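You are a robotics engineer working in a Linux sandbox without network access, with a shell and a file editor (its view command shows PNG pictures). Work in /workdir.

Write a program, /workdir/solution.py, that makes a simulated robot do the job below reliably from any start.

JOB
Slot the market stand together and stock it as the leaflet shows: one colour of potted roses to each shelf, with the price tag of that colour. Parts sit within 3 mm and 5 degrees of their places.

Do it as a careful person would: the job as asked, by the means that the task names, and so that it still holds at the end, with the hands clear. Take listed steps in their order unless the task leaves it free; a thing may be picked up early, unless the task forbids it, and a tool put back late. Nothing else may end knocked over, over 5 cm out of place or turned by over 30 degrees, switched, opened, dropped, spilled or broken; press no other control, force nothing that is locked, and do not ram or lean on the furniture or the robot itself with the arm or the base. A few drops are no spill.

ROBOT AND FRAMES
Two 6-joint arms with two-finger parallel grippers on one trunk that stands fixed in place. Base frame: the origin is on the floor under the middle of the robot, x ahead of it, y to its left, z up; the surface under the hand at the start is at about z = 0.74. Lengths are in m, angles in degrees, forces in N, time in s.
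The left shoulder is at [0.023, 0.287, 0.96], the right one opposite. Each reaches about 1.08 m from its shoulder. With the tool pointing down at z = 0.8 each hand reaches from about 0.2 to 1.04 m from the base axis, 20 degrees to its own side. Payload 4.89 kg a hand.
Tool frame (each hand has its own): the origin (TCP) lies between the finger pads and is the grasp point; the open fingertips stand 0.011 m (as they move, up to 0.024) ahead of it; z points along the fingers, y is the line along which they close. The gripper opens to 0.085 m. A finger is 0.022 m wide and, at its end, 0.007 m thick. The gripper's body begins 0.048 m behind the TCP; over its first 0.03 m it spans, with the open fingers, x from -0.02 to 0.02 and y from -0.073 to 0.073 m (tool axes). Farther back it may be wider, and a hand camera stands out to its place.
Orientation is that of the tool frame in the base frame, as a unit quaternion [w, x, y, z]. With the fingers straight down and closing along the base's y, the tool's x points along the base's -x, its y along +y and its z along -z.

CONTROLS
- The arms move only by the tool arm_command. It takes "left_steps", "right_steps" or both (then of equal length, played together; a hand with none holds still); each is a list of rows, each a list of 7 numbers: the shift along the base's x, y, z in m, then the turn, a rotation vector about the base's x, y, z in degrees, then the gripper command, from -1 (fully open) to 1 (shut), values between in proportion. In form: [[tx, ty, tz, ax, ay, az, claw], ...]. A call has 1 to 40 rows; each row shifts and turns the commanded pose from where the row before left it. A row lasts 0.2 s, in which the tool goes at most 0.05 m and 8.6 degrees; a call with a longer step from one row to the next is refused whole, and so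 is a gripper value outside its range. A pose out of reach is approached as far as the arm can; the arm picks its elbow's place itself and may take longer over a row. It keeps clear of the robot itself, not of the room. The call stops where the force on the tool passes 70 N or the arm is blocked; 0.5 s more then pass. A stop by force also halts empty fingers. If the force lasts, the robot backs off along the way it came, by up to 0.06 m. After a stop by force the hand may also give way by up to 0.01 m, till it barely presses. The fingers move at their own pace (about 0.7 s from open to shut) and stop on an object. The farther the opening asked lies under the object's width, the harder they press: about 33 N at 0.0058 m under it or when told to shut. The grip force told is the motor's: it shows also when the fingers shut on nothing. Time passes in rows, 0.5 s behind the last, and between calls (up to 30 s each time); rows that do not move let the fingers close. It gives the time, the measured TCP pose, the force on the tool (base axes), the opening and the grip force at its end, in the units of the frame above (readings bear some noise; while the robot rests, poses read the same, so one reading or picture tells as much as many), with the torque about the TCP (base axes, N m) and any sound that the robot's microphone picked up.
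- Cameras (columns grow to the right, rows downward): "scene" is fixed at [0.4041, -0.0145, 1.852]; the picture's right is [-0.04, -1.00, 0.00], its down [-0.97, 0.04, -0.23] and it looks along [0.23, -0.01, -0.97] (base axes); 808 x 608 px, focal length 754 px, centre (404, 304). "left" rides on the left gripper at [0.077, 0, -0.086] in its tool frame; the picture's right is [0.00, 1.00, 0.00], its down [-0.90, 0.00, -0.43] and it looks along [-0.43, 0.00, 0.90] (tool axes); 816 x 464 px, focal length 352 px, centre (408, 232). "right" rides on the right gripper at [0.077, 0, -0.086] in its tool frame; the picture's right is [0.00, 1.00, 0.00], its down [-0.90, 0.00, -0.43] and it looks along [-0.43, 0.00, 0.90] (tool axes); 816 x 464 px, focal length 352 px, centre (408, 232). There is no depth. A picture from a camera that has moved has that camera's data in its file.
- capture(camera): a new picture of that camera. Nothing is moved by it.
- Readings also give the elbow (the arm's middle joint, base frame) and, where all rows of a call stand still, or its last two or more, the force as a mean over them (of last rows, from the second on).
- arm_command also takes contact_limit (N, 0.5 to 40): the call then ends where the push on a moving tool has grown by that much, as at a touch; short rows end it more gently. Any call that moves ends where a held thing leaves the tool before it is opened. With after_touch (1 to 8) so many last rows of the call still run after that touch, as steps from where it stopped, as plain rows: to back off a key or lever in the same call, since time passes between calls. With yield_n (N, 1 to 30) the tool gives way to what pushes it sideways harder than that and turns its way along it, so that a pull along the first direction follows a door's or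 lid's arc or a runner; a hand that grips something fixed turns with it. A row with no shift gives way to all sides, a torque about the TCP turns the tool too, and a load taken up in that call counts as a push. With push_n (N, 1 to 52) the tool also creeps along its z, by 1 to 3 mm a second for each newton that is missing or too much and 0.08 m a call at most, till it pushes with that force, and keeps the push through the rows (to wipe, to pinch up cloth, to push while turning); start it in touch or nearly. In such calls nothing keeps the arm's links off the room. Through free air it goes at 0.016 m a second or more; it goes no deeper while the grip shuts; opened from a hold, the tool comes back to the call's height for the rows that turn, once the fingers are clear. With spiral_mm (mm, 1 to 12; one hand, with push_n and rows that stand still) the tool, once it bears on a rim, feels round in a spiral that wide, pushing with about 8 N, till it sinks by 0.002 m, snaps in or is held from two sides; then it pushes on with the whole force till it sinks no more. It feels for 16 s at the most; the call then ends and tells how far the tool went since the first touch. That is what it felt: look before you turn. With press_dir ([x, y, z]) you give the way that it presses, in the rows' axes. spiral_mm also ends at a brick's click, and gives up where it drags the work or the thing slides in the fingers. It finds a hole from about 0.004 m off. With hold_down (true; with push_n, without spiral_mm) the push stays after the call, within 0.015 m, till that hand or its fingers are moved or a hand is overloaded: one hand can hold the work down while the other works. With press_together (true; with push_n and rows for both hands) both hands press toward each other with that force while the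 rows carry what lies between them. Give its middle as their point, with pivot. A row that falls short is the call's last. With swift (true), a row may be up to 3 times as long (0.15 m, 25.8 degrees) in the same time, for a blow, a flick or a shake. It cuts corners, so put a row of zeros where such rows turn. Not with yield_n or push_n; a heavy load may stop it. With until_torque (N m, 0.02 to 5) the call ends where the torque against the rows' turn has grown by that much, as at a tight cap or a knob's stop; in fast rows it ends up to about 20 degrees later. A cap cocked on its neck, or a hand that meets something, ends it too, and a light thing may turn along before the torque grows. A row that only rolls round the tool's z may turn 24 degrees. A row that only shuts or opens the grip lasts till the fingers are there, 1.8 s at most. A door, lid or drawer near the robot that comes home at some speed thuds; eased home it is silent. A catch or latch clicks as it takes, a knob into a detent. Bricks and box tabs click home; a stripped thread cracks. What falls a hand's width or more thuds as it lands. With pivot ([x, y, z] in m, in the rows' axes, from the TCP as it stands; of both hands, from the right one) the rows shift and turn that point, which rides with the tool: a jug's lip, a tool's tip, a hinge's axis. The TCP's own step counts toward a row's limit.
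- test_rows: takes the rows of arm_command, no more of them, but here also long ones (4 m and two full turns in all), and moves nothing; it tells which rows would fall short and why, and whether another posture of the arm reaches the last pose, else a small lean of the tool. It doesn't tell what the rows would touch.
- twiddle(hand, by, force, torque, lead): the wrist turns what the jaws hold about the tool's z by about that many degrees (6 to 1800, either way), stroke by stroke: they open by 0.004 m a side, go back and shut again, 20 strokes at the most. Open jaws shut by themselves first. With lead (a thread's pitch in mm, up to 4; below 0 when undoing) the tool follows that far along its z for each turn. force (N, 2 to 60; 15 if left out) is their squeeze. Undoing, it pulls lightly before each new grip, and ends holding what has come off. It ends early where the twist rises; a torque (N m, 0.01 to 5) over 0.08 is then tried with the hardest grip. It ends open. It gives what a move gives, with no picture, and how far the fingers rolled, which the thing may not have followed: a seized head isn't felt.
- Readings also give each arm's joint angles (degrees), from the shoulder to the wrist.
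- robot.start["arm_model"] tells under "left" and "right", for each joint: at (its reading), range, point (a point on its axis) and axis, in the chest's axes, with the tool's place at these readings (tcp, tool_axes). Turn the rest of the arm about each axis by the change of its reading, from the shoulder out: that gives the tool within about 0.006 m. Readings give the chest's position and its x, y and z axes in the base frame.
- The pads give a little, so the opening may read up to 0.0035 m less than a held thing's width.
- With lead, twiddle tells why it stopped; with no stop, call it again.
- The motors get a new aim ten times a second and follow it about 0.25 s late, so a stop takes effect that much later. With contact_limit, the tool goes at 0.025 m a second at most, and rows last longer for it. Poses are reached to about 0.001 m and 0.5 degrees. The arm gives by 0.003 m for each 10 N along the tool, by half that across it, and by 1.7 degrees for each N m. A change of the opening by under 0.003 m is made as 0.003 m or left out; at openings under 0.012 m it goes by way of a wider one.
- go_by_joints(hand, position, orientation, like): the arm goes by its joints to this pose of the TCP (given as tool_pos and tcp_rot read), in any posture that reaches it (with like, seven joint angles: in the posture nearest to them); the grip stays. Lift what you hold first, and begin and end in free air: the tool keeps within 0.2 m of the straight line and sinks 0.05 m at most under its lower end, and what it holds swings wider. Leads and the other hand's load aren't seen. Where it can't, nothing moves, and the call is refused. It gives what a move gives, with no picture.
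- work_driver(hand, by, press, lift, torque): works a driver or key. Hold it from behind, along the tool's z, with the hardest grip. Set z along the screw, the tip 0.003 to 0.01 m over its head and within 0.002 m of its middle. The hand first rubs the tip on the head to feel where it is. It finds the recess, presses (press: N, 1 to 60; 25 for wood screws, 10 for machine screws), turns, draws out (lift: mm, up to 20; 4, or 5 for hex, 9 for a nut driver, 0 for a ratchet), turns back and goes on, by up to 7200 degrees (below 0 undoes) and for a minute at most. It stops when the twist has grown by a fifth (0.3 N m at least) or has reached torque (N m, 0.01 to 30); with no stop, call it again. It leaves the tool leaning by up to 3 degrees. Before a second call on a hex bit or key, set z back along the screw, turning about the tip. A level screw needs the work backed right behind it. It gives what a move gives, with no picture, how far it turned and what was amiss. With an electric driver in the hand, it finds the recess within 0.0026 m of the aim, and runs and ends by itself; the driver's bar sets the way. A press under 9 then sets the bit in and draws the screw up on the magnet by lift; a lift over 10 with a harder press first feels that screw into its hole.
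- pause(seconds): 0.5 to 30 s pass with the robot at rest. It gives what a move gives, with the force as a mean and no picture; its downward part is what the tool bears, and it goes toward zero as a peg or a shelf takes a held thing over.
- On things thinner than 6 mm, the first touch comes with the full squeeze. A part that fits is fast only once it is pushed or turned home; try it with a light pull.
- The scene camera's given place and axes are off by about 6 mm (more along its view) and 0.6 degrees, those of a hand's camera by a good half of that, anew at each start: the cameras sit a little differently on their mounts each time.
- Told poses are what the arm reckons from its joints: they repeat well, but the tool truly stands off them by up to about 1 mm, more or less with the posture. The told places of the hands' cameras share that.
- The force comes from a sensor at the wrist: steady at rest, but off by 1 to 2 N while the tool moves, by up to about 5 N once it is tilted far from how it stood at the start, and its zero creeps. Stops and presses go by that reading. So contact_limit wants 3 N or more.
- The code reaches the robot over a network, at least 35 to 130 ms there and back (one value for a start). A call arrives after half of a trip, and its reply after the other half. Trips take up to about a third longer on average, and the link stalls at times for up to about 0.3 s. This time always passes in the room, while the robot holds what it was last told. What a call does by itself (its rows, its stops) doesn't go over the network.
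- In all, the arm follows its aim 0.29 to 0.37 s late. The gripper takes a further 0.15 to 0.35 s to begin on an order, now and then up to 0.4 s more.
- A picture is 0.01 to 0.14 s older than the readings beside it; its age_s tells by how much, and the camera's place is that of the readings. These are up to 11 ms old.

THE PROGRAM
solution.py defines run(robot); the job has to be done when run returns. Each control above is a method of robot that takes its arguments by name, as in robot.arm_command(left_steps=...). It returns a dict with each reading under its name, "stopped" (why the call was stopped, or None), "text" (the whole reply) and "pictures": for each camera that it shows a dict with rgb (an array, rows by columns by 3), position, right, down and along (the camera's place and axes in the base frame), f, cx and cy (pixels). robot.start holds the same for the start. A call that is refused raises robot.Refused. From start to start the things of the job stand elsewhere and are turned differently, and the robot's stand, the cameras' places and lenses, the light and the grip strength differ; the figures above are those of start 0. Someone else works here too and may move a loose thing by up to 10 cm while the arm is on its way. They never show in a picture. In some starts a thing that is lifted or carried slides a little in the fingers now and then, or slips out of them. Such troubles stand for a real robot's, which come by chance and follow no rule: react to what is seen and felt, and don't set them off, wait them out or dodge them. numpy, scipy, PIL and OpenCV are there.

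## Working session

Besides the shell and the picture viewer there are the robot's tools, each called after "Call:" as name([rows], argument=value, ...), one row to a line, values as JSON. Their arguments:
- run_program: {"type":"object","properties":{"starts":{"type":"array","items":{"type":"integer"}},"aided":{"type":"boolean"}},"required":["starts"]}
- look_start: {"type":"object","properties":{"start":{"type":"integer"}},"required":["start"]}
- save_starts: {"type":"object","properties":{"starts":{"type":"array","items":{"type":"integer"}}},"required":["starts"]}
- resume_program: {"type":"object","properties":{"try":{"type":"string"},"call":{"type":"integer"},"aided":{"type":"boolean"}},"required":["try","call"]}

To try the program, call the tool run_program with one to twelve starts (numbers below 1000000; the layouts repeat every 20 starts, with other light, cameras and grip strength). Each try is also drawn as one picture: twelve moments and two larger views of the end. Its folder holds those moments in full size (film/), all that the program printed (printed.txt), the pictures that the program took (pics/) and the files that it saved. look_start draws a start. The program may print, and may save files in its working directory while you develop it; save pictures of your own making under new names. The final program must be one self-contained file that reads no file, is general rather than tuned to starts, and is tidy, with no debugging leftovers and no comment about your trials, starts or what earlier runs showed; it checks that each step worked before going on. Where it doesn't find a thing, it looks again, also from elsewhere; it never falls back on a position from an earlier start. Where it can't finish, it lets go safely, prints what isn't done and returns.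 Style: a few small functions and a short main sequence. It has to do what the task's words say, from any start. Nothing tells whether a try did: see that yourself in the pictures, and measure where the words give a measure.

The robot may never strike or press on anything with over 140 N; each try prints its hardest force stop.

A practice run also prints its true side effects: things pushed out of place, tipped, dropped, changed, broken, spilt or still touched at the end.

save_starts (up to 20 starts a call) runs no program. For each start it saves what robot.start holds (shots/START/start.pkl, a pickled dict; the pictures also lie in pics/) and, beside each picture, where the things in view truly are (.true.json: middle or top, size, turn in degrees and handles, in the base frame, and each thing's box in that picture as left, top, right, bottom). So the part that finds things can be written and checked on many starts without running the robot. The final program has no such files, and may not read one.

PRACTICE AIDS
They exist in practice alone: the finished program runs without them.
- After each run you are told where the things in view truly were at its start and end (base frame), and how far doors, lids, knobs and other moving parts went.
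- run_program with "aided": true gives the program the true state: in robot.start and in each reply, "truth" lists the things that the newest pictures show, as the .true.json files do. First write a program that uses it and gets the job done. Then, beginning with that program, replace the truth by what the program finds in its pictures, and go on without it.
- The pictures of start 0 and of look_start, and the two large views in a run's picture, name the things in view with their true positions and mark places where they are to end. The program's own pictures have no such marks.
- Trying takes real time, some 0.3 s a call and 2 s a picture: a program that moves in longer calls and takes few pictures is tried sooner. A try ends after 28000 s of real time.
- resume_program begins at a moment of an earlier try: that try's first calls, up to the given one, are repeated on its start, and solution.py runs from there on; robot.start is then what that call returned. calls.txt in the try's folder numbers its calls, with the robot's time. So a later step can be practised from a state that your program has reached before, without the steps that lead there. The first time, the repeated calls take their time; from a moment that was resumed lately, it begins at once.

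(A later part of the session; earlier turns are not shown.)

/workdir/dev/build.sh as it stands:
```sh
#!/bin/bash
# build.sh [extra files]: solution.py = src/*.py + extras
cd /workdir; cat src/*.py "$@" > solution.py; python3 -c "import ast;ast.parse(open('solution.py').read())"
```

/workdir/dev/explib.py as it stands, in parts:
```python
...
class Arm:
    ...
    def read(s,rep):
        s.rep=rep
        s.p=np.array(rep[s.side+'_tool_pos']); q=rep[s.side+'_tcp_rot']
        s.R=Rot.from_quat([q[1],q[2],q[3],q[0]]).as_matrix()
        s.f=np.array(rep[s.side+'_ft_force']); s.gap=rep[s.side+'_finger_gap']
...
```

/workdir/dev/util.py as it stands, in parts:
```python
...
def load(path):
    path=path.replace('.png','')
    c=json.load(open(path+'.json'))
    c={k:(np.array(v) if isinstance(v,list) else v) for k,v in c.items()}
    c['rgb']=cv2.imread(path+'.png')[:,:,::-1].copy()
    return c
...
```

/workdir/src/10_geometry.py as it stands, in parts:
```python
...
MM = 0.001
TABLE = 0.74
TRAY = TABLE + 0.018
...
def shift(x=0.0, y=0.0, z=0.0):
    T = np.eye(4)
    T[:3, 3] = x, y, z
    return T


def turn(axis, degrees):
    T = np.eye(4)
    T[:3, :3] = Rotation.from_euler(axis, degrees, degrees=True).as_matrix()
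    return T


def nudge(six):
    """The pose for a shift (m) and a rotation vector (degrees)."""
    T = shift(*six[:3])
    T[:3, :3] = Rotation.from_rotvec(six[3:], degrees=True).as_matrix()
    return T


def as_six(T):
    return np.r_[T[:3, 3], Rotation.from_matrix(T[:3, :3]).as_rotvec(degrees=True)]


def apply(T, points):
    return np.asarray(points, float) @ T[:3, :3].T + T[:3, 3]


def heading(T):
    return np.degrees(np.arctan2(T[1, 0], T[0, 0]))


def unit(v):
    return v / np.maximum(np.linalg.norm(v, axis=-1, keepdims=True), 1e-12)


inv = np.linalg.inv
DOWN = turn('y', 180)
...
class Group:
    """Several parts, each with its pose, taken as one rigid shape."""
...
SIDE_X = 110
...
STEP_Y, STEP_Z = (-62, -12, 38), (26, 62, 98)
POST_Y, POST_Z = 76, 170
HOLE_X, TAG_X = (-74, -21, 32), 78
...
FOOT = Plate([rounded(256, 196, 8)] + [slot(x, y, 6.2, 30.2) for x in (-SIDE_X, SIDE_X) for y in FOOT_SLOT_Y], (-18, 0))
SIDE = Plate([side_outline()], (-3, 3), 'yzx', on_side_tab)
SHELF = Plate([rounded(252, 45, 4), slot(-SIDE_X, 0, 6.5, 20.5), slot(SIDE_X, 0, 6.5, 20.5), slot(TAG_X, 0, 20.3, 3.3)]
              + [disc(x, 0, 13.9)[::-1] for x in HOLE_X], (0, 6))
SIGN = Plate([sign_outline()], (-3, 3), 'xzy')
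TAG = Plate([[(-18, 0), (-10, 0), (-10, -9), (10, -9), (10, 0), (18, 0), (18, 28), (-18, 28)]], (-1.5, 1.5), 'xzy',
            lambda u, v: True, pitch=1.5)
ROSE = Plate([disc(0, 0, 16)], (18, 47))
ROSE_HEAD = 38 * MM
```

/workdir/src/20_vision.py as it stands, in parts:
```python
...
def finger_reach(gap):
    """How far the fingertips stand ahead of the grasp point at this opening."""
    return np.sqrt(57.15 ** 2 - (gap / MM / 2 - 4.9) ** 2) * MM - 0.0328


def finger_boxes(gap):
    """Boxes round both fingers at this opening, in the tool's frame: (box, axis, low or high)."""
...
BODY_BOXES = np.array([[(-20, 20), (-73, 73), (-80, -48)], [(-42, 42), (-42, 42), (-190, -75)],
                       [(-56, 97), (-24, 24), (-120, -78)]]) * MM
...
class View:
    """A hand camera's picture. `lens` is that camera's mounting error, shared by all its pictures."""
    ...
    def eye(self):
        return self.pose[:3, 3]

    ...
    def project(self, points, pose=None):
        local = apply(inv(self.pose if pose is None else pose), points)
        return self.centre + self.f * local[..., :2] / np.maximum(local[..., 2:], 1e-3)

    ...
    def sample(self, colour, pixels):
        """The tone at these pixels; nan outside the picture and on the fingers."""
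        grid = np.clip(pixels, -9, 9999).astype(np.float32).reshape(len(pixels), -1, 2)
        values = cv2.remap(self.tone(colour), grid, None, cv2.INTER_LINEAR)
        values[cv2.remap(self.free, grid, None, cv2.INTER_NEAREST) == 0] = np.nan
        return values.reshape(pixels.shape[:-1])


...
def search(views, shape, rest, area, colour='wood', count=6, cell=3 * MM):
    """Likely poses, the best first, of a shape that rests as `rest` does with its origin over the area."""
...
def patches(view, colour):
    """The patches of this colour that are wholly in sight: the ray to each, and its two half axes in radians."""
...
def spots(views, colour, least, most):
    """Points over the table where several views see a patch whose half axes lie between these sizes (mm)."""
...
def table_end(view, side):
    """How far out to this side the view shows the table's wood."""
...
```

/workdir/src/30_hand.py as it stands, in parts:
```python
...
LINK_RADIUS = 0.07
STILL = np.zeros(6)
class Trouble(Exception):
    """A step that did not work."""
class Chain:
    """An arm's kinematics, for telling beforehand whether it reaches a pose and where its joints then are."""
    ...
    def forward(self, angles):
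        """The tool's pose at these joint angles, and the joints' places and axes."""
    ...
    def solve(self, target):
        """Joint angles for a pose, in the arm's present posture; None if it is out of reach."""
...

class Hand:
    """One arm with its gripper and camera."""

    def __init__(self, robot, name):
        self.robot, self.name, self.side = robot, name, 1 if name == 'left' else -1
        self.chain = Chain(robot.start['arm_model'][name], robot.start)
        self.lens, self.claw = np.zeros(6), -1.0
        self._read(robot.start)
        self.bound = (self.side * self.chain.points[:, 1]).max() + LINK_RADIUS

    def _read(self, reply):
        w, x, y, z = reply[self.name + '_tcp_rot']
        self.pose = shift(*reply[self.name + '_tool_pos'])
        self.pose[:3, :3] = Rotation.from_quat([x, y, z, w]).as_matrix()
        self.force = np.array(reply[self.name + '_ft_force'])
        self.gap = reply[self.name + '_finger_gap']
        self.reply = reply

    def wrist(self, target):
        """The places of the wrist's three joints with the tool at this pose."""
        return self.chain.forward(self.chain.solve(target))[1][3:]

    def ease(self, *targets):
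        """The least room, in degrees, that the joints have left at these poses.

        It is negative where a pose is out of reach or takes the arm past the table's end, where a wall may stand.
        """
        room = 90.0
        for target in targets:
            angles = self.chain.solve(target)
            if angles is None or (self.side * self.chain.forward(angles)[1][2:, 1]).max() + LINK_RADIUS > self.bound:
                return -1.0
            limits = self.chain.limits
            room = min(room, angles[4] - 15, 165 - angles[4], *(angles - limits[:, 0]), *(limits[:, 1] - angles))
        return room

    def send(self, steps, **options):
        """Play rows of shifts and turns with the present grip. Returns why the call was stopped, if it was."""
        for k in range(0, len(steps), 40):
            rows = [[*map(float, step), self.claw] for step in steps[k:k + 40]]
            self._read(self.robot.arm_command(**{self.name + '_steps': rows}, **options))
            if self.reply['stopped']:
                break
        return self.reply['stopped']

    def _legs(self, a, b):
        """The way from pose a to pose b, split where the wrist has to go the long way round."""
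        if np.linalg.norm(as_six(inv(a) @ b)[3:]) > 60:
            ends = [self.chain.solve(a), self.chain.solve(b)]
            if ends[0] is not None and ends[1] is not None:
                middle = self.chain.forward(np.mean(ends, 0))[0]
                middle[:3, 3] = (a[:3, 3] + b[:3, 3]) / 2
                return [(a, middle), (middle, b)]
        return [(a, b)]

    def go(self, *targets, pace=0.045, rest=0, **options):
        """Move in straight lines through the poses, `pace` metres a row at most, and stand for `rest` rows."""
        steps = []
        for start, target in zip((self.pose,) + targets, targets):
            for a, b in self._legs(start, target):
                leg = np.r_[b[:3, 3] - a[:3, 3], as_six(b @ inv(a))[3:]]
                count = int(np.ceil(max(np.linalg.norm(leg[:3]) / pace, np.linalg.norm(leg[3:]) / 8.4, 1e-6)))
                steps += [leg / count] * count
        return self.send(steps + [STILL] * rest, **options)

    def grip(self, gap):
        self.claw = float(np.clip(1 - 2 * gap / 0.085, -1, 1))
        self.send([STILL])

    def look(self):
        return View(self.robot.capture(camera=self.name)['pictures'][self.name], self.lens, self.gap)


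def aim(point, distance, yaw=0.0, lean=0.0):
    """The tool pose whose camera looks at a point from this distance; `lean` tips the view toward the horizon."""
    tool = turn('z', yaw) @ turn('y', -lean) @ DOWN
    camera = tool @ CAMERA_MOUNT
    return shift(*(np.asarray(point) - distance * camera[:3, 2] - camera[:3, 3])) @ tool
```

```bash
cd /workdir
python3 - <<'E'
p='/workdir/src/30_hand.py'
s=open(p).read()
a=s.index("class Hand:"); b=s.index("def aim(point")
s=s[:a]+'''class Hand:
    """One arm with its gripper and camera. `aim` is the commanded pose, which the arm follows in coarse steps."""

    def __init__(self, robot, name):
        self.robot, self.name, self.side = robot, name, 1 if name == 'left' else -1
        self.chain = Chain(robot.start['arm_model'][name], robot.start)
        self.lens, self.claw = np.zeros(6), -1.0
        self.bound = (self.side * self.chain.points[:, 1]).max() + LINK_RADIUS
        self._read(robot.start)
        self.aim = self.pose

    def _read(self, reply):
        w, x, y, z = reply[self.name + '_tcp_rot']
        self.pose = shift(*reply[self.name + '_tool_pos'])
        self.pose[:3, :3] = Rotation.from_quat([x, y, z, w]).as_matrix()
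        self.force = np.array(reply[self.name + '_ft_force'])
        self.gap = reply[self.name + '_finger_gap']
        self.reply = reply

    def wrist(self, target):
        """The places of the wrist's three joints with the tool at this pose."""
        return self.chain.forward(self.chain.solve(target))[1][3:]

    def ease(self, *targets):
        """The least room, in degrees, that the joints have left at these poses.

        It is negative where a pose is out of reach or takes the arm past the table's end, where a wall may stand.
        """
        room = 90.0
        for target in targets:
            angles = self.chain.solve(target)
            if angles is None or (self.side * self.chain.forward(angles)[1][2:, 1]).max() + LINK_RADIUS > self.bound:
                return -1.0
            limits = self.chain.limits
            room = min(room, angles[4] - 15, 165 - angles[4], *(angles - limits[:, 0]), *(limits[:, 1] - angles))
        return room

    def path(self, *poses, pace=0.045):
        """The poses, row by row, on straight lines through these; the wrist turns the way that its range allows."""
        rows = []
        for a, b in zip(poses, poses[1:]):
            stops = [a, b]
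            if np.linalg.norm(step_to(a, b)[3:]) > 60:
                ends = [self.chain.solve(a), self.chain.solve(b)]
                if ends[0] is not None and ends[1] is not None:
                    stops.insert(1, self.chain.forward(np.mean(ends, 0))[0])
                    stops[1][:3, 3] = (a[:3, 3] + b[:3, 3]) / 2
            for start, end in zip(stops, stops[1:]):
                leg = step_to(start, end)
                count = int(np.ceil(max(np.linalg.norm(leg[:3]) / pace, np.linalg.norm(leg[3:]) / 8.4) - 1e-6))
                rows += [stepped(start, leg * (k + 1) / count) for k in range(count)]
        return rows

    def send(self, steps, **options):
        """Play rows of shifts and turns with the present grip. Returns why the call was stopped, if it was."""
        for k in range(0, len(steps), 40):
            rows = [[*map(float, step), self.claw] for step in steps[k:k + 40]]
            self._read(self.robot.arm_command(**{self.name + '_steps': rows}, **options))
            for step in steps[k:k + 40]:
                self.aim = stepped(self.aim, step)
            lag = step_to(self.aim, self.pose)
            astray = self.reply['stopped'] or 'push_n' in options or np.linalg.norm(lag[:3]) > 5 * MM
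            self.aim = self.pose if astray else stepped(self.aim, 0.15 * lag)
            if self.reply['stopped']:
                return self.reply['stopped']
        return None

    def go(self, *targets, pace=0.045, rest=1, **options):
        """Move through the poses, `pace` metres a row at most, and stand for `rest` rows."""
        poses = [self.aim] + self.path(self.aim, *targets, pace=pace)
        return self.send([step_to(a, b) for a, b in zip(poses, poses[1:])] + [STILL] * rest, **options)

    def grip(self, gap):
        claw = float(np.clip(1 - 2 * gap / 0.085, -1, 1))
        if claw != self.claw:
            self.claw = claw
            self.send([STILL])

    def look(self):
        return View(self.robot.capture(camera=self.name)['pictures'][self.name], self.lens, self.gap)


'''+s[b:].replace("def aim(point","def viewpoint(point")
open(p,'w').write(s)
p='/workdir/src/10_geometry.py'
s=open(p).read()
s=s.replace('''def apply(T, points):''','''def step_to(a, b):
    """The shift and the turn, in the base's axes, that take pose a to pose b."""
    return np.r_[b[:3, 3] - a[:3, 3], as_six(b @ inv(a))[3:]]


def stepped(T, step):
    return shift(*T[:3, 3]) @ nudge(step) @ shift(*-T[:3, 3]) @ T


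def raised(T, height):
    return shift(z=height) @ T


def apply(T, points):''')
open(p,'w').write(s)
E
cat > src/40_kinds.py <<'E'


# ---------------------------------------------------------------- the kinds of things, and how each is seen

AREA = (0.40, 1.05), (-0.80, 0.70)
SLIDE = (3, 0.5, 3, 0.5, 2, 0.7)


def grasps(points, spins, tilts, width):
    """Tool poses in a thing's frame, with the fingertips at one of the points (mm), each with its cost.

    At spin 0 the fingers close along the thing's y. Points and spins are listed from the best on.
    """
    return [(0.3 * i + 0.3 * j + abs(tilt) / 25,
             shift(*np.array(point) * MM) @ turn('z', spin) @ turn('y', tilt) @ DOWN @ shift(z=-finger_reach(width)))
            for (i, point), (j, spin), tilt in itertools.product(enumerate(points), enumerate(spins), tilts)]


class Board:
    """A flat part of the kit, known by its edges."""

    def __init__(self, name, shape, rest, width, opening, depth, holds, twins=(), colour='wood'):
        self.name, self.shape, self.rest, self.colour = name, shape, rest, colour
        self.width, self.opening, self.depth = width * MM, opening * MM, depth * MM
        self.grasps, self.twins = grasps(*holds, self.width), [np.eye(4), *twins]
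        self.squeezed = max(self.width - 6 * MM, 0)

    def guesses(self, views):
        return search(views, self.shape, shift(z=self.rest), AREA, count=8)

    def find(self, views, others):
        """The poses of all things of this kind that the views show, the surest first."""
        fits = [fit(views, self.shape, T, (5, 5, 1, 0, 0, 3), self.colour, others) for T in self.guesses(views)]
        found = []
        for T, share in sorted(fits, key=lambda pair: -pair[1]):
            if share > 0.6 and all(np.linalg.norm(T[:3, 3] - other[:3, 3]) > 0.03 for other in found):
                found.append(T)
        return found

    def confirm(self, view, guess, others):
        """The thing's pose, if the view shows it about where it was; else None."""
        T, share = fit([view], self.shape, guess, (2, 2, 0.5, 0, 0, 1), self.colour, others)
        return T if share > 0.5 else None

    def in_hand(self, view, held):
        """The thing's pose in the tool's frame, which is about `held`; None if it is not seen there."""
        T, share = fit([view], Group([(self.shape, held)]), view.tool, SLIDE, self.colour, reaches=(12, 8, 5, 3, 2))
        return inv(view.tool) @ T @ held if share > 0.4 else None


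class Tag(Board):
    """A price tag. Its two ends are taken, since the sign leaves no room to take it by its faces."""

    def __init__(self, colour):
        super().__init__(colour + ' tag', TAG, TRAY, 36, 42, 10, ([(0, 0, 22.5)], (90, -90), (0, -15, 15)), colour=colour)
        self.squeezed = self.width - 3 * MM

    def guesses(self, views):
        return [shift(*point[:2], self.rest) @ turn('z', yaw) for point in spots(views, self.colour, (18.5, 0), (30, 22))
                if abs(point[2] - self.rest - 0.014) < 0.008 for yaw in range(-160, -10, 14)]


class Rose:
    """A potted rose, known by its coloured head and white pot. It is taken gently by the pot's collar."""

    shape, width, opening, squeezed, depth = ROSE, 32 * MM, 42 * MM, 29 * MM, 18 * MM
    grasps = grasps([(0, 0, 19.5)], (90, -90, 50, 130), (0,), width)
    twins = [turn('z', yaw) for yaw in range(0, 360, 15)]

    def __init__(self, colour):
        self.name, self.colour = colour + ' rose', colour

    def find(self, views, others):
        return [self._pose(views, head) for head in spots(views, self.colour, (11.5, 10), (18.5, 17.5))]

    def _pose(self, views, head):
        """The pose of the rose with its head at this point: standing, or lying with its pot to some side."""
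        angles = np.radians(np.arange(0, 360, 4))
        ways = np.c_[np.cos(angles), np.sin(angles), 0 * angles]
        rings = [view.sample('white', view.project(head + 0.029 * ways)) for view in views
                 if unit(view.eye - head)[2] > 0.75]
        rings = [ring / np.median(ring) for ring in rings if not np.isnan(ring).any()]
        if head[2] < TABLE + 0.045 and rings:
            pot = np.maximum(np.quantile(rings, 0.25, axis=0) - 1.3, 0)
            if head[2] < TABLE + 0.026 or (pot > 0).sum() > 6:
                x, y, _ = -pot ** 0.5 @ ways
                head = np.r_[head[:2], (TABLE if head[2] < TABLE + 0.026 else TRAY) + self.width / 2]
                return shift(*head) @ turn('z', np.degrees(np.arctan2(y, x))) @ turn('y', 90) @ shift(z=-ROSE_HEAD)
        return shift(*head[:2], TABLE if head[2] < TABLE + 0.047 else TRAY)

    def _sighted(self, view, guess, normal, within):
        """The guess, shifted in the plane with this normal to where the view shows a head; None if none is near."""
        head = apply(guess, (0, 0, ROSE_HEAD))
        shifts = [view.eye + ray * ((head - view.eye) @ normal) / (ray @ normal) - head
                  for ray, size in patches(view, self.colour)
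                  if 9 * MM < size[1] * np.linalg.norm(head - view.eye) < 18 * MM]
        best = min(shifts, key=np.linalg.norm, default=None)
        return None if best is None or np.linalg.norm(best) > within else shift(*best) @ guess

    def confirm(self, view, guess, others):
        return self._sighted(view, guess, np.array([0, 0, 1]), 5 * MM)

    def in_hand(self, view, held):
        return held


FOOT_BOARD = Board('foot', FOOT, TRAY, 18, 30, 0, ((), (), ()))
SIDE_BOARD = Board('side', SIDE, TRAY, 6, 20, 12, ([(0, 29, 80)], (90,), (0, -15, 15, -30)))
SHELF_BOARD = Board('shelf', SHELF, TRAY + 0.012, 45, 58, 8,
                    ([(0, 0, -3), (40, 0, -3), (-40, 0, -3)], (0, 180), (0, -15, 15, -30, 30)))
SIGN_BOARD = Board('sign', SIGN, TRAY, 6, 20, 24,
                   ([(0, 0, 28), (45, 0, 28), (-45, 0, 28)], (0, 180), (0, -15, 15, -30, 30)), [turn('z', 180)])
COLOURS = 'yellow', 'red', 'purple'
ROSES = {colour: Rose(colour) for colour in COLOURS}
TAGS = {colour: Tag(colour) for colour in COLOURS}


def leaflet():
    """The leaflet's steps in their order: each thing, and its place in the frame of the foot."""
    shelves = [shift(0, y * MM, z * MM) for y, z in zip(STEP_Y, STEP_Z)]
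    frame = [(SIDE_BOARD, shift(x * MM)) for x in (-SIDE_X, SIDE_X)] + [(SHELF_BOARD, T) for T in shelves]
    frame.append((SIGN_BOARD, shift(0, POST_Y * MM, (POST_Z - 24) * MM)))
    stock = []
    for colour, shelf in list(zip(COLOURS, shelves))[::-1]:
        stock += [(ROSES[colour], shelf @ shift(x * MM, 0, -12 * MM)) for x in HOLE_X]
        stock.append((TAGS[colour], shelf @ shift(TAG_X * MM, 0, 6 * MM)))
    return frame, stock
E
cat > src/50_room.py <<'E'


# ---------------------------------------------------------------- the table as a whole

STATIONS = (0.56, 0.24), (0.72, 0.36), (0.54, 0.42), (0.77, 0.20), (0.74, 0.52), (0.60, 0.55), (0.66, 0.05)
CIRCLING = (0, 0, 0.32), (-45, 15, 0.27), (-100, 0, 0.27), (0, 25, 0.30), (55, 5, 0.27)
LENS_SPREAD = (3.5, 3.5, 7, 0.4, 0.4, 0.4)


def gripper_boxes(gap):
    return np.vstack([finger_boxes(gap), BODY_BOXES])


def clearance(boxes, poses, cloud):
    """The least distance from the points to boxes that ride with the tool through these poses."""
    least = 0.1
    for T in poses:
        local = apply(inv(T), cloud[np.linalg.norm(cloud - T[:3, 3], axis=1) < 0.25])[:, None]
        outside = np.maximum(np.maximum(boxes[..., 0] - local, local - boxes[..., 1]), 0)
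        lowest = T[2, 3] + (boxes * T[2, :3, None]).min(2).sum(1).min()
        least = min(least, np.linalg.norm(outside, axis=2).min(initial=1), lowest - TABLE)
    return least


class Room:
    """What is known of the table, and the ways to learn more and to move over it."""

    def __init__(self, robot):
        self.left, self.right = self.hands = Hand(robot, 'left'), Hand(robot, 'right')
        self.stand = None
        self.built = []
        self.loose = {}

    def frame(self):
        """The stand's wooden parts so far, as one shape."""
        return Group([(kind.shape, T) for kind, T in self.built if kind.colour == 'wood'])

    def things(self, but=None):
        """Every known thing's shape and pose."""
        return [(kind.shape, self.stand @ T) for kind, T in self.built] \
            + [(kind.shape, T) for kind, poses in self.loose.items() for T in poses if T is not but]

    def cloud(self, but=None):
        return np.vstack([np.zeros((0, 3))] + [apply(T, shape.points) for shape, T in self.things(but)])

    def park(self, hand):
        spot = shift(0.42, hand.side * 0.35, 1.1) @ DOWN
        if np.linalg.norm(step_to(hand.aim, spot)[:3]) > 0.02:
            self._cross(hand, spot)

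    def travel(self, hand, target, load=()):
        """Take a hand to a pose, over everything on the way, with the other one parked."""
        self.park(self.left if hand is self.right else self.right)
        self._cross(hand, target, load)

    def _cross(self, hand, target, load=()):
        boxes, cloud = gripper_boxes(hand.gap), self.cloud()
        if len(load):
            boxes = np.vstack([boxes, [np.c_[load.min(0), load.max(0)]]])
        hang = -min((boxes * T[2, :3, None]).min(2).sum(1).min() for T in (hand.aim, target))
        for height in TRAY + hang + np.arange(0.07, 0.24, 0.015):
            ends = [raised(T, max(height - T[2, 3], 0)) for T in (hand.aim, target)]
            if self.built and clearance(boxes, [ends[0]] + hand.path(*ends, pace=0.025), cloud) > 0.015:
                break
        stopped = hand.go(*ends, target)
        if stopped:
            raise Trouble(f'the {hand.name} arm {stopped}')

    def look_from(self, hand, target):
        self.travel(hand, target)
        return hand.look()

    def overview(self, hand, stations):
        """Views of the hand's side of the table from high up; they also show where the table ends."""
        views = []
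        for x, y in stations:
            target = shift(x, hand.side * y, 1.08) @ turn('y', 10) @ DOWN
            if hand.ease(target) > 5:
                views.append(self.look_from(hand, target))
                hand.bound = max(hand.bound, table_end(views[-1], hand.side) + 0.02)
        return views

    def take_stock(self, views, wanted):
        """Note where the views show the wanted kinds. Tells whether there are as many as wanted."""
        for kind in dict.fromkeys(wanted):
            self.loose[kind] = []
            seated = [(self.stand @ T)[:3, 3] for other, T in self.built if other is kind]
            found = [T for T in kind.find(views, self.things())
                     if all(np.linalg.norm(T[:2, 3] - point[:2]) > 0.01 for point in seated)]
            self.loose[kind] = found[:wanted.count(kind)]
        return all(len(self.loose[kind]) == wanted.count(kind) for kind in wanted)

    def survey(self, wanted, views=()):
        """Look over the table from more and more places until the wanted things are all found."""
        views = list(views)
        rounds = itertools.product((self.right, self.left), (STATIONS[:4], STATIONS[4:]))
        while not (views and self.take_stock(views, wanted)):
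            hand, stations = next(rounds, (None, None))
            if hand is None:
                return
            views += self.overview(hand, stations)

    def find_foot(self, hand, views):
        """Find the foot. It looks the same both ways round, so its front is the side toward the right arm."""
        for station in STATIONS[::-1]:
            for T in FOOT_BOARD.find(views[-1:], ()):
                toward = self.right.chain.points[0] - T[:3, 3]
                return T if T[:3, 1] @ toward < 0 else T @ turn('z', 180)
            views += self.overview(hand, [station])
        raise Trouble('the foot is not to be seen')

    def calibrate(self, hand):
        """Find the foot, and learn the camera's mounting error by looking at it from all round."""
        views = self.overview(hand, [STATIONS[0], STATIONS[1], STATIONS[3]])
        for _ in range(3):
            foot, circle = self.find_foot(hand, views), []
            for yaw, lean, distance in CIRCLING:
                targets = [viewpoint(apply(foot, (0, 0, 0)) + 0.03 * turn('z', hand.side * yaw)[:3, 0], distance,
                                     hand.side * yaw, lean + more) for more in (0, 10, 20)]
                circle += [self.look_from(hand, T) for T in targets if hand.ease(T) > 10][:1]
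            foot, _ = fit(circle, FOOT, foot, (10, 10, 3, 0, 0, 2), reaches=(14, 10, 6, 3, 2), lens_spread=LENS_SPREAD)
            foot, share = fit(circle + views[-1:], FOOT, foot, (5, 5, 3, 0, 0, 1), reaches=(4, 3, 2), lens_spread=LENS_SPREAD)
            if share > 0.75:
                self.stand = foot
                return views + circle
            hand.lens[:] = 0
            views = self.overview(hand, STATIONS[3:4])
        raise Trouble(f'the {hand.name} camera gives no clear view of the foot')

    def sight_stand(self, view, load=()):
        """Correct the stand's pose from a view."""
        stock = [(kind.shape, self.stand @ T) for kind, T in self.built if kind.colour != 'wood']
        T, share = fit([view], self.frame(), self.stand, (3, 3, 1, 0.2, 0.2, 1), others=stock + list(load))
        if share < 0.5:
            raise Trouble('the stand is not where it was')
        self.stand = T
E
python3 - <<'E'
p='/workdir/src/50_room.py'
s=open(p).read()
s=s.replace("circle += [self.look_from(hand, T) for T in targets if hand.ease(T) > 10][:1]","circle += [self.look_from(hand, T) for T in [T for T in targets if hand.ease(T) > 10][:1]]")
open(p,'w').write(s)
E
cat > src/60_steps.py <<'E'


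# ---------------------------------------------------------------- picking and placing

LOOK_HEIGHT = 0.06


def strain(hand, pose, gap, cloud):
    """How awkward it is to come straight down to a pose with this opening; infinite if it can't be done."""
    ease = hand.ease(pose, raised(pose, 0.1))
    if ease < 4:
        return np.inf
    room = clearance(gripper_boxes(gap), [raised(pose, h) for h in np.arange(0, 0.1, 0.015)], cloud)
    return max(25 - ease, 0) / 10 + max(0.006 - room, 0) / 0.002 + (10 if room <= 0 else 0)


def plan(room, kind, goal):
    """Choose the thing to take, the hand, how to count the thing's turn, and the grasp."""
    options = []
    for hand, (cost, grasp) in itertools.product(room.hands, kind.grasps):
        cost += strain(hand, goal @ grasp, kind.opening, room.cloud())
        for pose, twin in itertools.product(room.loose[kind], kind.twins):
            across = max(0, -hand.side * (pose[1, 3] - room.stand[1, 3])) / 0.1
            turning = np.linalg.norm(step_to(pose @ twin, goal)[3:]) / 180
            options.append((cost + across + turning, hand, pose, twin, grasp))
    best, choice = np.inf, None
    for cost, hand, pose, twin, grasp in sorted(options, key=lambda option: option[0]):
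        if cost >= best:
            break
        cost += strain(hand, pose @ twin @ grasp, kind.opening, room.cloud(but=pose))
        if cost < best:
            best, choice = cost, (hand, pose, twin, grasp)
    if choice is None:
        raise Trouble(f'no {kind.name} is within reach')
    return choice


def pick(room, kind, hand, pose, twin, grasp):
    """Look at the thing once more and take it. Returns its pose in the tool's frame."""
    hand.grip(kind.opening)
    view = room.look_from(hand, raised(pose @ twin @ grasp, LOOK_HEIGHT))
    seen = kind.confirm(view, pose, room.things(but=pose))
    if seen is None:
        raise Trouble(f'the {kind.name} is not where it was')
    room.loose[kind] = [T for T in room.loose[kind] if T is not pose]
    target = seen @ twin @ grasp
    hand.go(raised(target, 0.035), rest=0)
    if hand.go(target, pace=0.005, contact_limit=6):
        raise Trouble(f'the fingers met something beside the {kind.name}')
    hand.grip(kind.squeezed)
    if abs(hand.gap - kind.width) > 4 * MM:
        raise Trouble(f'the fingers did not close on the {kind.name}')
    held = inv(grasp)
    held[[0, 2], 3] = (inv(hand.pose) @ seen @ twin)[[0, 2], 3]
    return held


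def line_up(room, kind, hand, held, place):
    """Look at the held thing and the stand in one picture. Returns the thing's pose in the tool's frame."""
    view = hand.look()
    held = kind.in_hand(view, held)
    if held is None:
        raise Trouble(f'the {kind.name} has shifted in the fingers')
    room.sight_stand(view, [(kind.shape, view.tool @ held)])
    return held


def insert(hand, seat, depth):
    """Lower the held thing to its seat, feeling for the way in if it catches."""
    hand.go(raised(seat, -1.5 * MM), pace=0.002, contact_limit=4)
    if hand.pose[2, 3] - seat[2, 3] > 2 * MM:
        hand.send([STILL], push_n=8, spiral_mm=3, press_dir=[0, 0, -1])
    return abs(hand.pose[2, 3] - seat[2, 3]) < 2.5 * MM


def put(room, kind, hand, held, place):
    room.travel(hand, raised(room.stand @ place @ inv(held), kind.depth + LOOK_HEIGHT), apply(held, kind.shape.points))
    held = line_up(room, kind, hand, held, place)
    hand.go(raised(room.stand @ place @ inv(held), kind.depth + 0.005))
    held = line_up(room, kind, hand, held, place)
    seat = room.stand @ place @ inv(held)
    hand.go(raised(seat, kind.depth + 0.003))
    if not insert(hand, seat, kind.depth):
        raise Trouble(f'the {kind.name} does not go in')
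    hand.grip(kind.opening)
    hand.go(raised(hand.aim, 0.02), pace=0.01, rest=0)
    hand.go(raised(hand.aim, LOOK_HEIGHT))
    room.built.append((kind, place))
    view = hand.look()
    room.sight_stand(view)
    if kind.confirm(view, room.stand @ place, ()) is None:
        print(f'the {kind.name} is not in its place')


def set_in(room, kind, place):
    hand, *choice = plan(room, kind, room.stand @ place)
    put(room, kind, hand, pick(room, kind, hand, *choice), place)


def run(robot):
    room = Room(robot)
    frame, stock = leaflet()
    views = room.calibrate(room.left)
    room.built.append((FOOT_BOARD, np.eye(4)))
    views += room.calibrate(room.right)
    room.survey([kind for kind, _ in frame], views)
    for kind, place in frame:
        set_in(room, kind, place)
    room.survey([kind for kind, _ in stock])
    for kind, place in stock:
        set_in(room, kind, place)
    for hand in room.hands:
        room.park(hand)
E
cat > dev/trace.py <<'E'


# ======== dev tracing
import time, os, pickle, traceback
np.set_printoptions(precision=2,suppress=True,linewidth=170)
_S={'n':0,'t':0,'room':None}
def P(*a):
    with open('log.txt','a') as f: print('[%d %.0f]'%(_S['n'],_S['t']),*a,file=f)
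def mm6(T): return as_six(T)*[1e3,1e3,1e3,1,1,1]
def xyzh(T): return np.r_[T[:3,3]*1e3,heading(T)]
_NAMES={id(FOOT):'FOOT',id(SIDE):'SIDE',id(SHELF):'SHELF',id(SIGN):'SIGN',id(TAG):'TAG',id(ROSE):'ROSE'}
def _nm(shape): return _NAMES.get(id(shape)) or ('held '+_nm(shape.parts[0][0]) if shape.parts[0][0] is not FOOT else 'stand')
_fit=fit
def fit(views,shape,guess,spread,*a,**k):
    T,q=_fit(views,shape,guess,spread,*a,**k)
    if q>0.5 or len(views)==1: P('  fit',_nm(shape),len(views),'q=%.2f'%q,'d',mm6(inv(guess)@T),'at',xyzh(T).round(1), views[0].lens*[1e3,1e3,1e3,1,1,1] if 'lens_spread' in k else '')
    return T,q
class _Robot:
    def __init__(s,r): s.r=r; s.start=r.start; s.Refused=r.Refused
    def __getattr__(s,name):
        def call(**k):
            rep=getattr(s.r,name)(**k); _S['n']+=1; _S['t']=rep.get('clock',_S['t'])
            if name=='capture': P('  capture',k['camera'])
            if 'truth' in rep: _S['truth']=rep['truth']
            return rep
        return call
_send=Hand.send
def _tsend(h,steps,**o):
    r=_send(h,steps,**o)
    extra=[l for l in h.reply['text'].split('\n') if not l.startswith(('left','right','chest','clock','stopped')) and l.strip()]
    if o or r or extra or len(steps)==1: P('   ',h.name[0],len(steps),o or '',(h.pose[:3,3]*1e3).round(1),'F',h.force,'gap %.1f'%(h.gap*1e3),r or '',*extra)
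    return r
Hand.send=_tsend
def _wrap(name,before=None,after=None):
    f=globals()[name]
    def g(*a,**k):
        if before: before(*a,**k)
        try: r=f(*a,**k)
        except Trouble as e:
            P('TROUBLE in',name,e); raise
        if after: after(r,*a,**k)
        return r
    globals()[name]=g
def _snap(room,*a):
    _S['room']=room
    st=dict(stand=room.stand,built=[(k.name,T) for k,T in room.built],loose={k.name:v for k,v in room.loose.items()},
            hands=[(h.lens.copy(),h.claw,h.bound,h.aim,h.chain.__dict__) for h in room.hands])
    pickle.dump(st,open('state_%d.pkl'%_S['n'],'wb'))
_wrap('set_in',lambda room,kind,place:(_snap(room),P('=====',kind.name,(place[:3,3]*1e3).round())))
_wrap('plan',after=lambda r,room,kind,goal:P('  plan',r[0].name,'at',xyzh(r[1]).round(),'grasp',mm6(r[3]@DOWN).round(),'tool',mm6(r[1]@r[2]@r[3]@DOWN).round()))
_wrap('insert',lambda h,seat,*a:P('  insert err',step_to(seat,h.pose)*[1e3,1e3,1e3,1,1,1]),lambda r,h,seat,*a:P('  inserted',r,step_to(seat,h.pose)*[1e3,1e3,1e3,1,1,1]))
_ts=Room.take_stock
def _tts(room,views,wanted):
    t=time.time(); r=_ts(room,views,wanted)
    P('stock',r,len(views),'%.0fs'%(time.time()-t),{k.name:[xyzh(T).round().astype(int).tolist()+(['LYING'] if T[2,2]<0.7 else []) for T in room.loose[k]] for k in dict.fromkeys(wanted)}); return r
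Room.take_stock=_tts
_sg=Rose._sighted
def _tsg(s,view,guess,*a):
    r=_sg(s,view,guess,*a); P('  sighted',s.name,None if r is None else (r[:3,3]-guess[:3,3])*1e3); return r
Rose._sighted=_tsg
_run=run
def run(robot):
    try: _run(_Robot(robot))
    except Exception:
        P(traceback.format_exc()); print('EXC',traceback.format_exc()[-300:])
E
dev/build.sh dev/trace.py
```

```text
(no output)
```

Call:
run_program(starts=[0], aided=true)

```text
start 0: the program ran to its end; ended at 205 s after 104 calls; force stops 0; side effects: ds shelf1 is still touched; picture: runs/010_start0/film.png
truly, at the start (base frame, m): stand foot middle [0.692, -0.016, 0.749], turned -77.0 degrees; stepped side middle [0.682, -0.396, 0.837], turned -90.0 degrees; stepped side middle [0.681, -0.441, 0.837], turned -90.0 degrees; stand shelf middle [0.658, 0.406, 0.773], turned 5.0 degrees; potted rose middle [0.637, -0.282, 0.782], turned -90.0 degrees; potted rose middle [0.569, -0.22, 0.782], turned -90.0 degrees; potted rose middle [0.695, -0.359, 0.782], turned -25.0 degrees; price tag middle [0.786, -0.288, 0.767], turned -90.0 degrees; stand shelf middle [0.664, 0.334, 0.773], turned 5.0 degrees; potted rose middle [0.569, -0.344, 0.782], turned -90.0 degrees; potted rose middle [0.823, -0.432, 0.782], turned -74.0 degrees; potted rose middle [0.705, -0.283, 0.782], turned -90.0 degrees; price tag middle [0.786, -0.35, 0.767], turned -90.0 degrees; stand shelf middle [0.67, 0.261, 0.773], turned 5.0 degrees; potted rose middle [0.637, -0.22, 0.782], turned -90.0 degrees; potted rose middle [0.54, -0.273, 0.782], turned 35.0 degrees
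truly, at the end (base frame, m): stand foot middle [0.688, -0.015, 0.749], turned -75.0 degrees; stepped side middle [0.717, -0.121, 0.837], turned -75.0 degrees; stepped side middle [0.662, 0.091, 0.837], turned -75.0 degrees; stand shelf middle [0.658, 0.406, 0.773], turned 5.0 degrees; potted rose middle [0.637, -0.282, 0.782], turned -90.0 degrees; potted rose middle [0.569, -0.22, 0.782], turned -90.0 degrees; potted rose middle [0.749, -0.318, 0.782], turned -6.0 degrees; price tag middle [0.786, -0.288, 0.767], turned -90.0 degrees; stand shelf middle [0.628, -0.031, 0.787], turned -75.0 degrees; potted rose middle [0.569, -0.344, 0.782], turned -90.0 degrees; potted rose middle [0.823, -0.432, 0.782], turned -74.0 degrees; potted rose middle [0.705, -0.283, 0.782], turned -90.0 degrees; price tag middle [0.786, -0.35, 0.767], turned -90.0 degrees; stand shelf middle [0.67, 0.261, 0.773], turned 5.0 degrees; potted rose middle [0.637, -0.22, 0.782], turned -90.0 degrees; potted rose middle [0.54, -0.273, 0.782], turned 35.0 degrees
EXC ution.py", line 978, in set_in
    put(room, kind, hand, pick(room, kind, hand, *choice), place)
    ~~~^^^^^^^^^^^^^^^^^^^^^^^^^^^^^^^^^^^^^^^^^^^^^^^^^^^^^^^^^^
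  File "solution.py", line 965, in put
    raise Trouble(f'the {kind.name} does not go in')
<run_path>.Trouble: the shelf does not go in
```

```bash
cd /workdir; cat $(ls -d runs/*_start0 | tail -1)/log.txt | cut -c1-260
```

```text
[3 3]   capture left
[5 5]   capture left
[7 7]   capture left
[7 7]   fit FOOT 1 q=0.90 d [-2.73 -0.    3.51  0.    0.    0.11] at [687.4 -17.3 761.5 -76.7] 
[7 7]   fit FOOT 1 q=0.39 d [1.08 0.26 2.85 0.   0.   0.05] at [682.5   3.  760.9 -76.8] 
[7 7]   fit FOOT 1 q=0.64 d [ 0.45 -1.33  3.34  0.    0.    1.24] at [590.2 -40.3 761.3 103.2] 
[7 7]   fit FOOT 1 q=0.42 d [ 0.99 -0.72  0.17  0.    0.    0.19] at [957.3 168.  758.2 -89.4] 
[7 7]   fit FOOT 1 q=0.30 d [-0.16  2.17 -1.11  0.    0.    0.54] at [690.2 235.2 756.9 -87.6] 
[7 7]   fit FOOT 1 q=0.38 d [-1.2  -5.87 -0.31  0.    0.    1.48] at [637.  196.  757.7 -76.8] 
[7 7]   fit FOOT 1 q=0.27 d [ 0.26 -0.02  0.53  0.    0.   -0.25] at [691.  334.3 758.5  94.6] 
[7 7]   fit FOOT 1 q=0.40 d [-4.21  1.43  2.99  0.    0.    1.52] at [784.5   5.4 761.  -76.7] 
[9 10]   capture left
[11 13]   capture left
[13 16]   capture left
[15 21]   capture left
[17 25]   capture left
[17 25]   fit FOOT 5 q=0.89 d [-0.47  3.87 -4.42  0.    0.   -0.12] at [691.  -16.  757.1 -76.9] [-0.57  2.12  3.51 -0.14  0.24  0.15]
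[17 25]   fit FOOT 6 q=0.88 d [-0.    0.   -0.03  0.    0.   -0.01] at [691.  -16.  757.1 -76.9] [-0.56  2.1   3.54 -0.14  0.24  0.17]
[20 30]   capture right
[22 32]   capture right
[24 34]   capture right
[24 34]   fit FOOT 1 q=0.93 d [-0.01  1.52  0.69  0.    0.    0.07] at [689.5 -13.6 758.7 -76.8] 
[24 34]   fit FOOT 1 q=0.38 d [-2.06 -0.03  0.96  0.    0.    1.46] at [786.6   9.  759.  -76.8] 
[24 34]   fit FOOT 1 q=0.68 d [-2.26 -2.89  0.96  0.    0.    1.32] at [592.3 -36.6 759.  103.3] 
[24 34]   fit FOOT 1 q=0.45 d [-3.69  1.07  0.13  0.    0.    1.45] at [694.3 -34.2 758.1 -76.8] 
[24 34]   fit FOOT 1 q=0.36 d [-2.58  0.94  0.04  0.    0.    1.26] at [684.6   7.3 758.  103.2] 
[24 34]   fit FOOT 1 q=0.34 d [-0.64 -4.97 -0.31  0.    0.   -1.27] at [ 740.  -227.6  757.7  -76.7] 
[24 34]   fit FOOT 1 q=0.28 d [ 0.63 -0.02 -0.49  0.    0.    0.05] at [703.1 -71.6 757.5 -76.8] 
[24 34]   fit FOOT 1 q=0.24 d [-1.55 -0.54  0.07  0.    0.   -0.61] at [866.6 168.2 758.1   9.3] 
[26 36]   capture right
[28 39]   capture right
[30 41]   capture right
[32 45]   capture right
[34 47]   capture right
[34 47]   fit FOOT 5 q=0.86 d [2.41 1.75 0.36 0.   0.   0.07] at [691.7 -15.6 759.  -76.7] [ 0.28  1.61 -2.47 -0.2  -0.28 -0.14]
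[34 47]   fit FOOT 6 q=0.89 d [ 0.02 -0.02  0.05  0.    0.   -0.03] at [691.7 -15.6 759.1 -76.7] [ 0.74  1.57 -2.49 -0.21 -0.37 -0.14]
[34 47]   fit SIDE 16 q=0.80 d [ 0.07 -0.89  0.48  0.    0.    1.14] at [ 681.1 -440.   758.5  -90.2] 
[34 47]   fit SIDE 16 q=0.71 d [ 0.   -0.71  0.56  0.    0.    1.16] at [ 681.3 -395.   758.6  -90.2] 
[34 47]   fit SHELF 16 q=0.69 d [-1.12  0.04  0.49  0.    0.   -0.85] at [662.9 333.9 770.5   4.4] 
[34 47]   fit SHELF 16 q=0.69 d [-0.75  0.72 -0.42  0.    0.   -0.81] at [657.2 406.6 769.6   4.5] 
[34 47]   fit SHELF 16 q=0.63 d [-1.22 -0.35  0.93  0.    0.   -0.68] at [668.8 261.5 770.9   4.6] 
[34 47] stock False 16 8s {'side': [[681, -440, 758, -90], [681, -395, 759, -90]], 'shelf': [[663, 334, 770, 4], [657, 407, 770, 4], [669, 262, 771, 5]], 'sign': []}
[36 58]   capture right
[38 60]   capture right
[40 62]   capture right
[42 64]   capture right
[42 64]   fit SIDE 20 q=0.81 d [-0.11 -1.07  1.01  0.    0.    1.2 ] at [ 680.9 -439.9  759.   -90.2] 
[42 64]   fit SIDE 20 q=0.75 d [-0.11 -0.91  1.07  0.    0.    1.19] at [ 681.1 -394.9  759.1  -90.2] 
[42 64]   fit SHELF 20 q=0.69 d [-1.12  0.04  0.49  0.    0.   -0.85] at [662.9 333.9 770.5   4.4] 
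[42 64]   fit SHELF 20 q=0.64 d [-1.25 -0.34  0.9   0.    0.   -0.67] at [668.8 261.5 770.9   4.6] 
[42 64]   fit SHELF 20 q=0.69 d [-0.75  0.72 -0.42  0.    0.   -0.81] at [657.2 406.6 769.6   4.5] 
[42 64] stock False 20 11s {'side': [[681, -440, 759, -90], [681, -395, 759, -90]], 'shelf': [[663, 334, 770, 4], [657, 407, 770, 4], [669, 262, 771, 5]], 'sign': []}
[44 77]   capture right
[46 79]   capture right
[48 82]   capture right
[48 82]   fit SIDE 23 q=0.79 d [-0.27 -1.2   1.03  0.    0.   -1.26] at [ 680.8 -439.8  759.   -90.1] 
[48 82]   fit SIDE 23 q=0.74 d [-0.15 -1.02  0.96  0.    0.    1.23] at [ 681.  -394.8  759.   -90.1] 
[48 82]   fit SHELF 23 q=0.70 d [-1.22  0.18  1.07  0.    0.   -0.73] at [662.8 334.1 771.1   4.5] 
[48 82]   fit SHELF 23 q=0.66 d [-1.25 -0.3   0.93  0.    0.   -0.66] at [668.8 261.6 770.9   4.6] 
[48 82]   fit SHELF 23 q=0.69 d [-0.92  0.5   1.17  0.    0.   -0.77] at [657.  406.4 771.2   4.5] 
[48 82]   fit SIGN 23 q=0.51 d [-8.19 -0.13  0.74  0.    0.   -0.2 ] at [ 672.1  193.8  758.7 -175.3] 
[48 82] stock False 23 12s {'side': [[681, -440, 759, -90], [681, -395, 759, -90]], 'shelf': [[663, 334, 771, 5], [657, 406, 771, 4], [669, 262, 771, 5]], 'sign': []}
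[51 99]   capture left
[53 101]   capture left
[55 103]   capture left
[57 106]   capture left
[57 106]   fit SIDE 27 q=0.79 d [-0.27 -1.2   1.03  0.    0.   -1.26] at [ 680.8 -439.8  759.   -90.1] 
[57 106]   fit SIDE 27 q=0.74 d [-0.15 -1.02  0.96  0.    0.    1.23] at [ 681.  -394.8  759.   -90.1] 
[57 106]   fit SHELF 27 q=0.69 d [-1.12  0.2   0.61  0.    0.   -0.8 ] at [662.9 334.1 770.6   4.5] 
[57 106]   fit SHELF 27 q=0.67 d [-0.65  0.85 -0.51  0.    0.   -0.76] at [657.3 406.8 769.5   4.5] 
[57 106]   fit SHELF 27 q=0.67 d [-1.27 -0.25  0.76  0.    0.   -0.7 ] at [668.8 261.6 770.8   4.6] 
[57 106]   fit SIGN 27 q=0.67 d [-10.22  -0.19   0.64   0.     0.    -0.39] at [ 674.2  194.1  758.6 -175.5] 
[57 106] stock True 27 13s {'side': [[681, -440, 759, -90], [681, -395, 759, -90]], 'shelf': [[663, 334, 771, 4], [669, 262, 771, 5], [657, 407, 769, 5]], 'sign': [[674, 194, 759, -175]]}
[57 106] ===== side [-110.    0.    0.]
[57 106]   plan right at [ 681. -440.  759.  -90.] grasp [ -0.  29. 104.   0.  -0.  90.] tool [ 710. -440.  863.   -0.   -0.   -0.]
[58 121]     r 1  [ 419.7 -349.5 1099.4] F [ 0.3 -0.8  0.3] gap 20.0 
[61 126]   capture right
[61 126]   fit SIDE 1 q=0.61 d [ 0.01 -0.34 -0.28  0.    0.   -0.09] at [ 680.4 -439.8  758.7  -90.2] 
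[62 127]     r 1  [ 709.3 -439.2  898. ] F [ 0.7 -0.6 -0.9] gap 20.0 
[63 130]     r 8 {'contact_limit': 6} [ 709.4 -439.2  862.6] F [-0.2  0.   0.2] gap 20.0 
[64 131]     r 1  [ 709.4 -439.4  862.7] F [ 0.3 -0.3  0.1] gap 5.9 
[66 136]   capture right
[66 136]   fit held SIDE 1 q=0.79 d [-0.96  0.48  0.78  0.19  1.52 -0.09] at [ 696.1   99.2  934.4 -166.6] 
[66 136]   fit stand 1 q=0.91 d [-0.04  0.25 -0.13 -0.   -0.02  0.03] at [692.  -15.5 759.  -76.7] 
[68 137]   capture right
[68 137]   fit held SIDE 1 q=0.89 d [-2.37  0.06  1.36  0.1   1.93  0.06] at [ 696.3   98.5  879.4 -166.8] 
[68 137]   fit stand 1 q=0.84 d [-0.08 -0.2   0.07 -0.01 -0.02  0.01] at [691.7 -15.5 759.  -76.7] 
[69 138]   insert err [ 0.18 -0.24 14.79  0.02  0.18 -0.06]
[70 140]     r 10 {'contact_limit': 4} [691.7  96.8 878.1] F [ 0.5 -0.1  0.5] gap 5.9 stopped in row 4 (right hand): the force on the tool changed by as much as was asked; the commanded pose now lies on the row's line, as far along as the tool got
[71 144]     r 1 {'push_n': 8, 'spiral_mm': 3, 'press_dir': [0, 0, -1]} [692.5  97.9 862.4] F [ 0.9 -0.6  1. ] gap 5.9 stopped in row 1 (right hand): it sank and bears again, or is held from two sides; the commanded pose is now the measured one the right tool 
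[71 144]   inserted True [ 0.88  0.86 -2.41 -0.42  0.01  0.04]
[72 145]     r 1  [692.5  97.9 862.3] F [ 0.9 -0.3 -0.3] gap 20.0 
[75 147]   capture right
[75 147]   fit stand 1 q=0.89 d [-0.22 -1.01  0.03  0.04  0.06  0.2 ] at [690.7 -15.5 759.1 -76.5] 
[75 147]   fit SIDE 1 q=0.90 d [-0.03 -0.08 -0.08  0.    0.   -0.06] at [665.   91.5 759.  -76.6] 
[75 147] ===== side [110.   0.   0.]
[75 147]   plan right at [ 681. -395.  759.  -90.] grasp [ -0.  29. 104.   0.  -0.  90.] tool [ 710. -395.  863.   -0.   -0.   -0.]
[77 150]   capture right
[77 150]   fit SIDE 1 q=0.65 d [ 0.14 -0.18 -0.08  0.    0.   -0.  ] at [ 680.8 -395.   758.9  -90.1] 
[78 152]     r 1  [ 710.5 -395.   899. ] F [ 0.4 -0.4  0.2] gap 20.0 
[79 154]     r 9 {'contact_limit': 6} [ 710.2 -395.   863.1] F [ 0.1  0.1 -0.4] gap 20.0 
[80 155]     r 1  [ 710.1 -395.   863.1] F [ 0.2  0.  -0.5] gap 5.9 
[82 158]   capture right
[82 158]   fit held SIDE 1 q=0.81 d [-0.46  0.44  0.84  0.15  1.09 -0.11] at [ 745.4 -114.7  935.  -166.6] 
[82 158]   fit stand 1 q=0.89 d [ 0.44 -0.26 -0.09 -0.   -0.01 -0.01] at [690.6 -16.  759.  -76.5] 
[84 160]   capture right
[84 160]   fit held SIDE 1 q=0.83 d [ 0.95  0.06 -0.36  0.09 -1.4   0.05] at [ 743.8 -116.8  882.5 -166.8] 
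[84 160]   fit stand 1 q=0.91 d [-0.25  0.21  0.1  -0.02 -0.05  0.06] at [690.7 -15.7 759.1 -76.5] 
[85 161]   insert err [-0.61 -0.41 15.17 -0.21  0.33 -0.16]
[86 163]     r 10 {'contact_limit': 4} [ 745.  -116.2  863.7] F [ 1.5 -1.1  2.9] gap 5.9 
[86 163]   inserted True [-0.51 -0.11 -0.13 -0.17 -0.01 -0.28]
[87 165]     r 1  [ 744.9 -116.2  862.9] F [ 0.9  0.  -0.1] gap 20.0 
[90 167]   capture right
[90 167]   fit stand 1 q=0.86 d [ 0.17 -0.31  0.01  0.01 -0.04 -0.03] at [690.4 -15.9 759.1 -76.5] 
[90 167]   fit SIDE 1 q=0.80 d [ 0.04 -0.09 -0.07  0.    0.    0.07] at [ 716.1 -123.   759.2  -76.4] 
[90 167] ===== shelf [  0. -62.  26.]
[90 167]   plan left at [663. 334. 771.   4.] grasp [-0.  0. 19.  0. -0.  0.] tool [663. 334. 789.   0.  -0.   4.]
[91 169]     l 1  [ 420.2  350.1 1099.8] F [-0.1  0.4  0.1] gap 58.5 
[94 174]   capture left
[94 174]   fit SHELF 1 q=0.81 d [ 0.19 -0.12 -1.31  0.    0.    0.09] at [663.1 334.  769.3   4.6] 
[95 175]     l 1  [663.3 333.7 822.7] F [0.2 0.6 0.2] gap 58.5 
[96 178]     l 8 {'contact_limit': 6} [663.6 333.8 788.2] F [0.1 0.8 0.1] gap 58.5 
[97 179]     l 1  [663.6 333.8 788.3] F [0.3 1.  0.1] gap 44.8 
[99 184]   capture left
[99 184]   fit held SHELF 1 q=0.90 d [-0.66  0.08 -0.35  0.06 -0.18  0.19] at [629.7 -31.6 871.2 103.3] 
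[99 184]   fit stand 1 q=0.88 d [-1.25 -0.75 -1.02 -0.05  0.04  0.02] at [689.4 -14.9 758.1 -76.5] 
[101 185]   capture left
[101 185]   fit held SHELF 1 q=0.85 d [ 0.   -0.01 -0.   -0.02 -0.01  0.  ] at [628.5 -29.3 815.1 103.6] 
[101 185]   fit stand 1 q=0.86 d [ 0.61  0.15 -0.81 -0.03  0.02 -0.12] at [689.7 -15.4 757.3 -76.6] 
[102 186]   insert err [ 0.38 -0.11 11.21 -0.09  0.02 -0.11]
[103 188]     l 8 {'contact_limit': 4} [629.8 -30.1 806.1] F [0.  0.5 1.4] gap 44.8 stopped in row 7 (left hand): the force on the tool changed by as much as was asked; the commanded pose now lies on the row's line, as far along as the tool got
[104 205]     l 1 {'push_n': 8, 'spiral_mm': 3, 'press_dir': [0, 0, -1]} [628.2 -31.4 798.6] F [0.1 1.6 4.9] gap 45.1  the left tool went since the first touch: [-0.0015, -0.0009, -0.0077]
[104 205]   inserted False [-1.12 -1.81 -3.39  1.22  0.01  2.09]
[104 205] TROUBLE in set_in the shelf does not go in
[104 205] Traceback (most recent call last):
  File "solution.py", line 1057, in run
    try: _run(_Robot(robot))
         ~~~~^^^^^^^^^^^^^^^
  File "solution.py", line 989, in run
    set_in(room, kind, place)
    ~~~~~~^^^^^^^^^^^^^^^^^^^
  File "solution.py", line 1032, in g
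    try: r=f(*a,**k)
           ~^^^^^^^^
  File "solution.py", line 978, in set_in
    put(room, kind, hand, pick(room, kind, hand, *choice), place)
    ~~~^^^^^^^^^^^^^^^^^^^^^^^^^^^^^^^^^^^^^^^^^^^^^^^^^^^^^^^^^^
  File "solution.py", line 965, in put
    raise Trouble(f'the {kind.name} does not go in')
<run_path>.Trouble: the shelf does not go in
```

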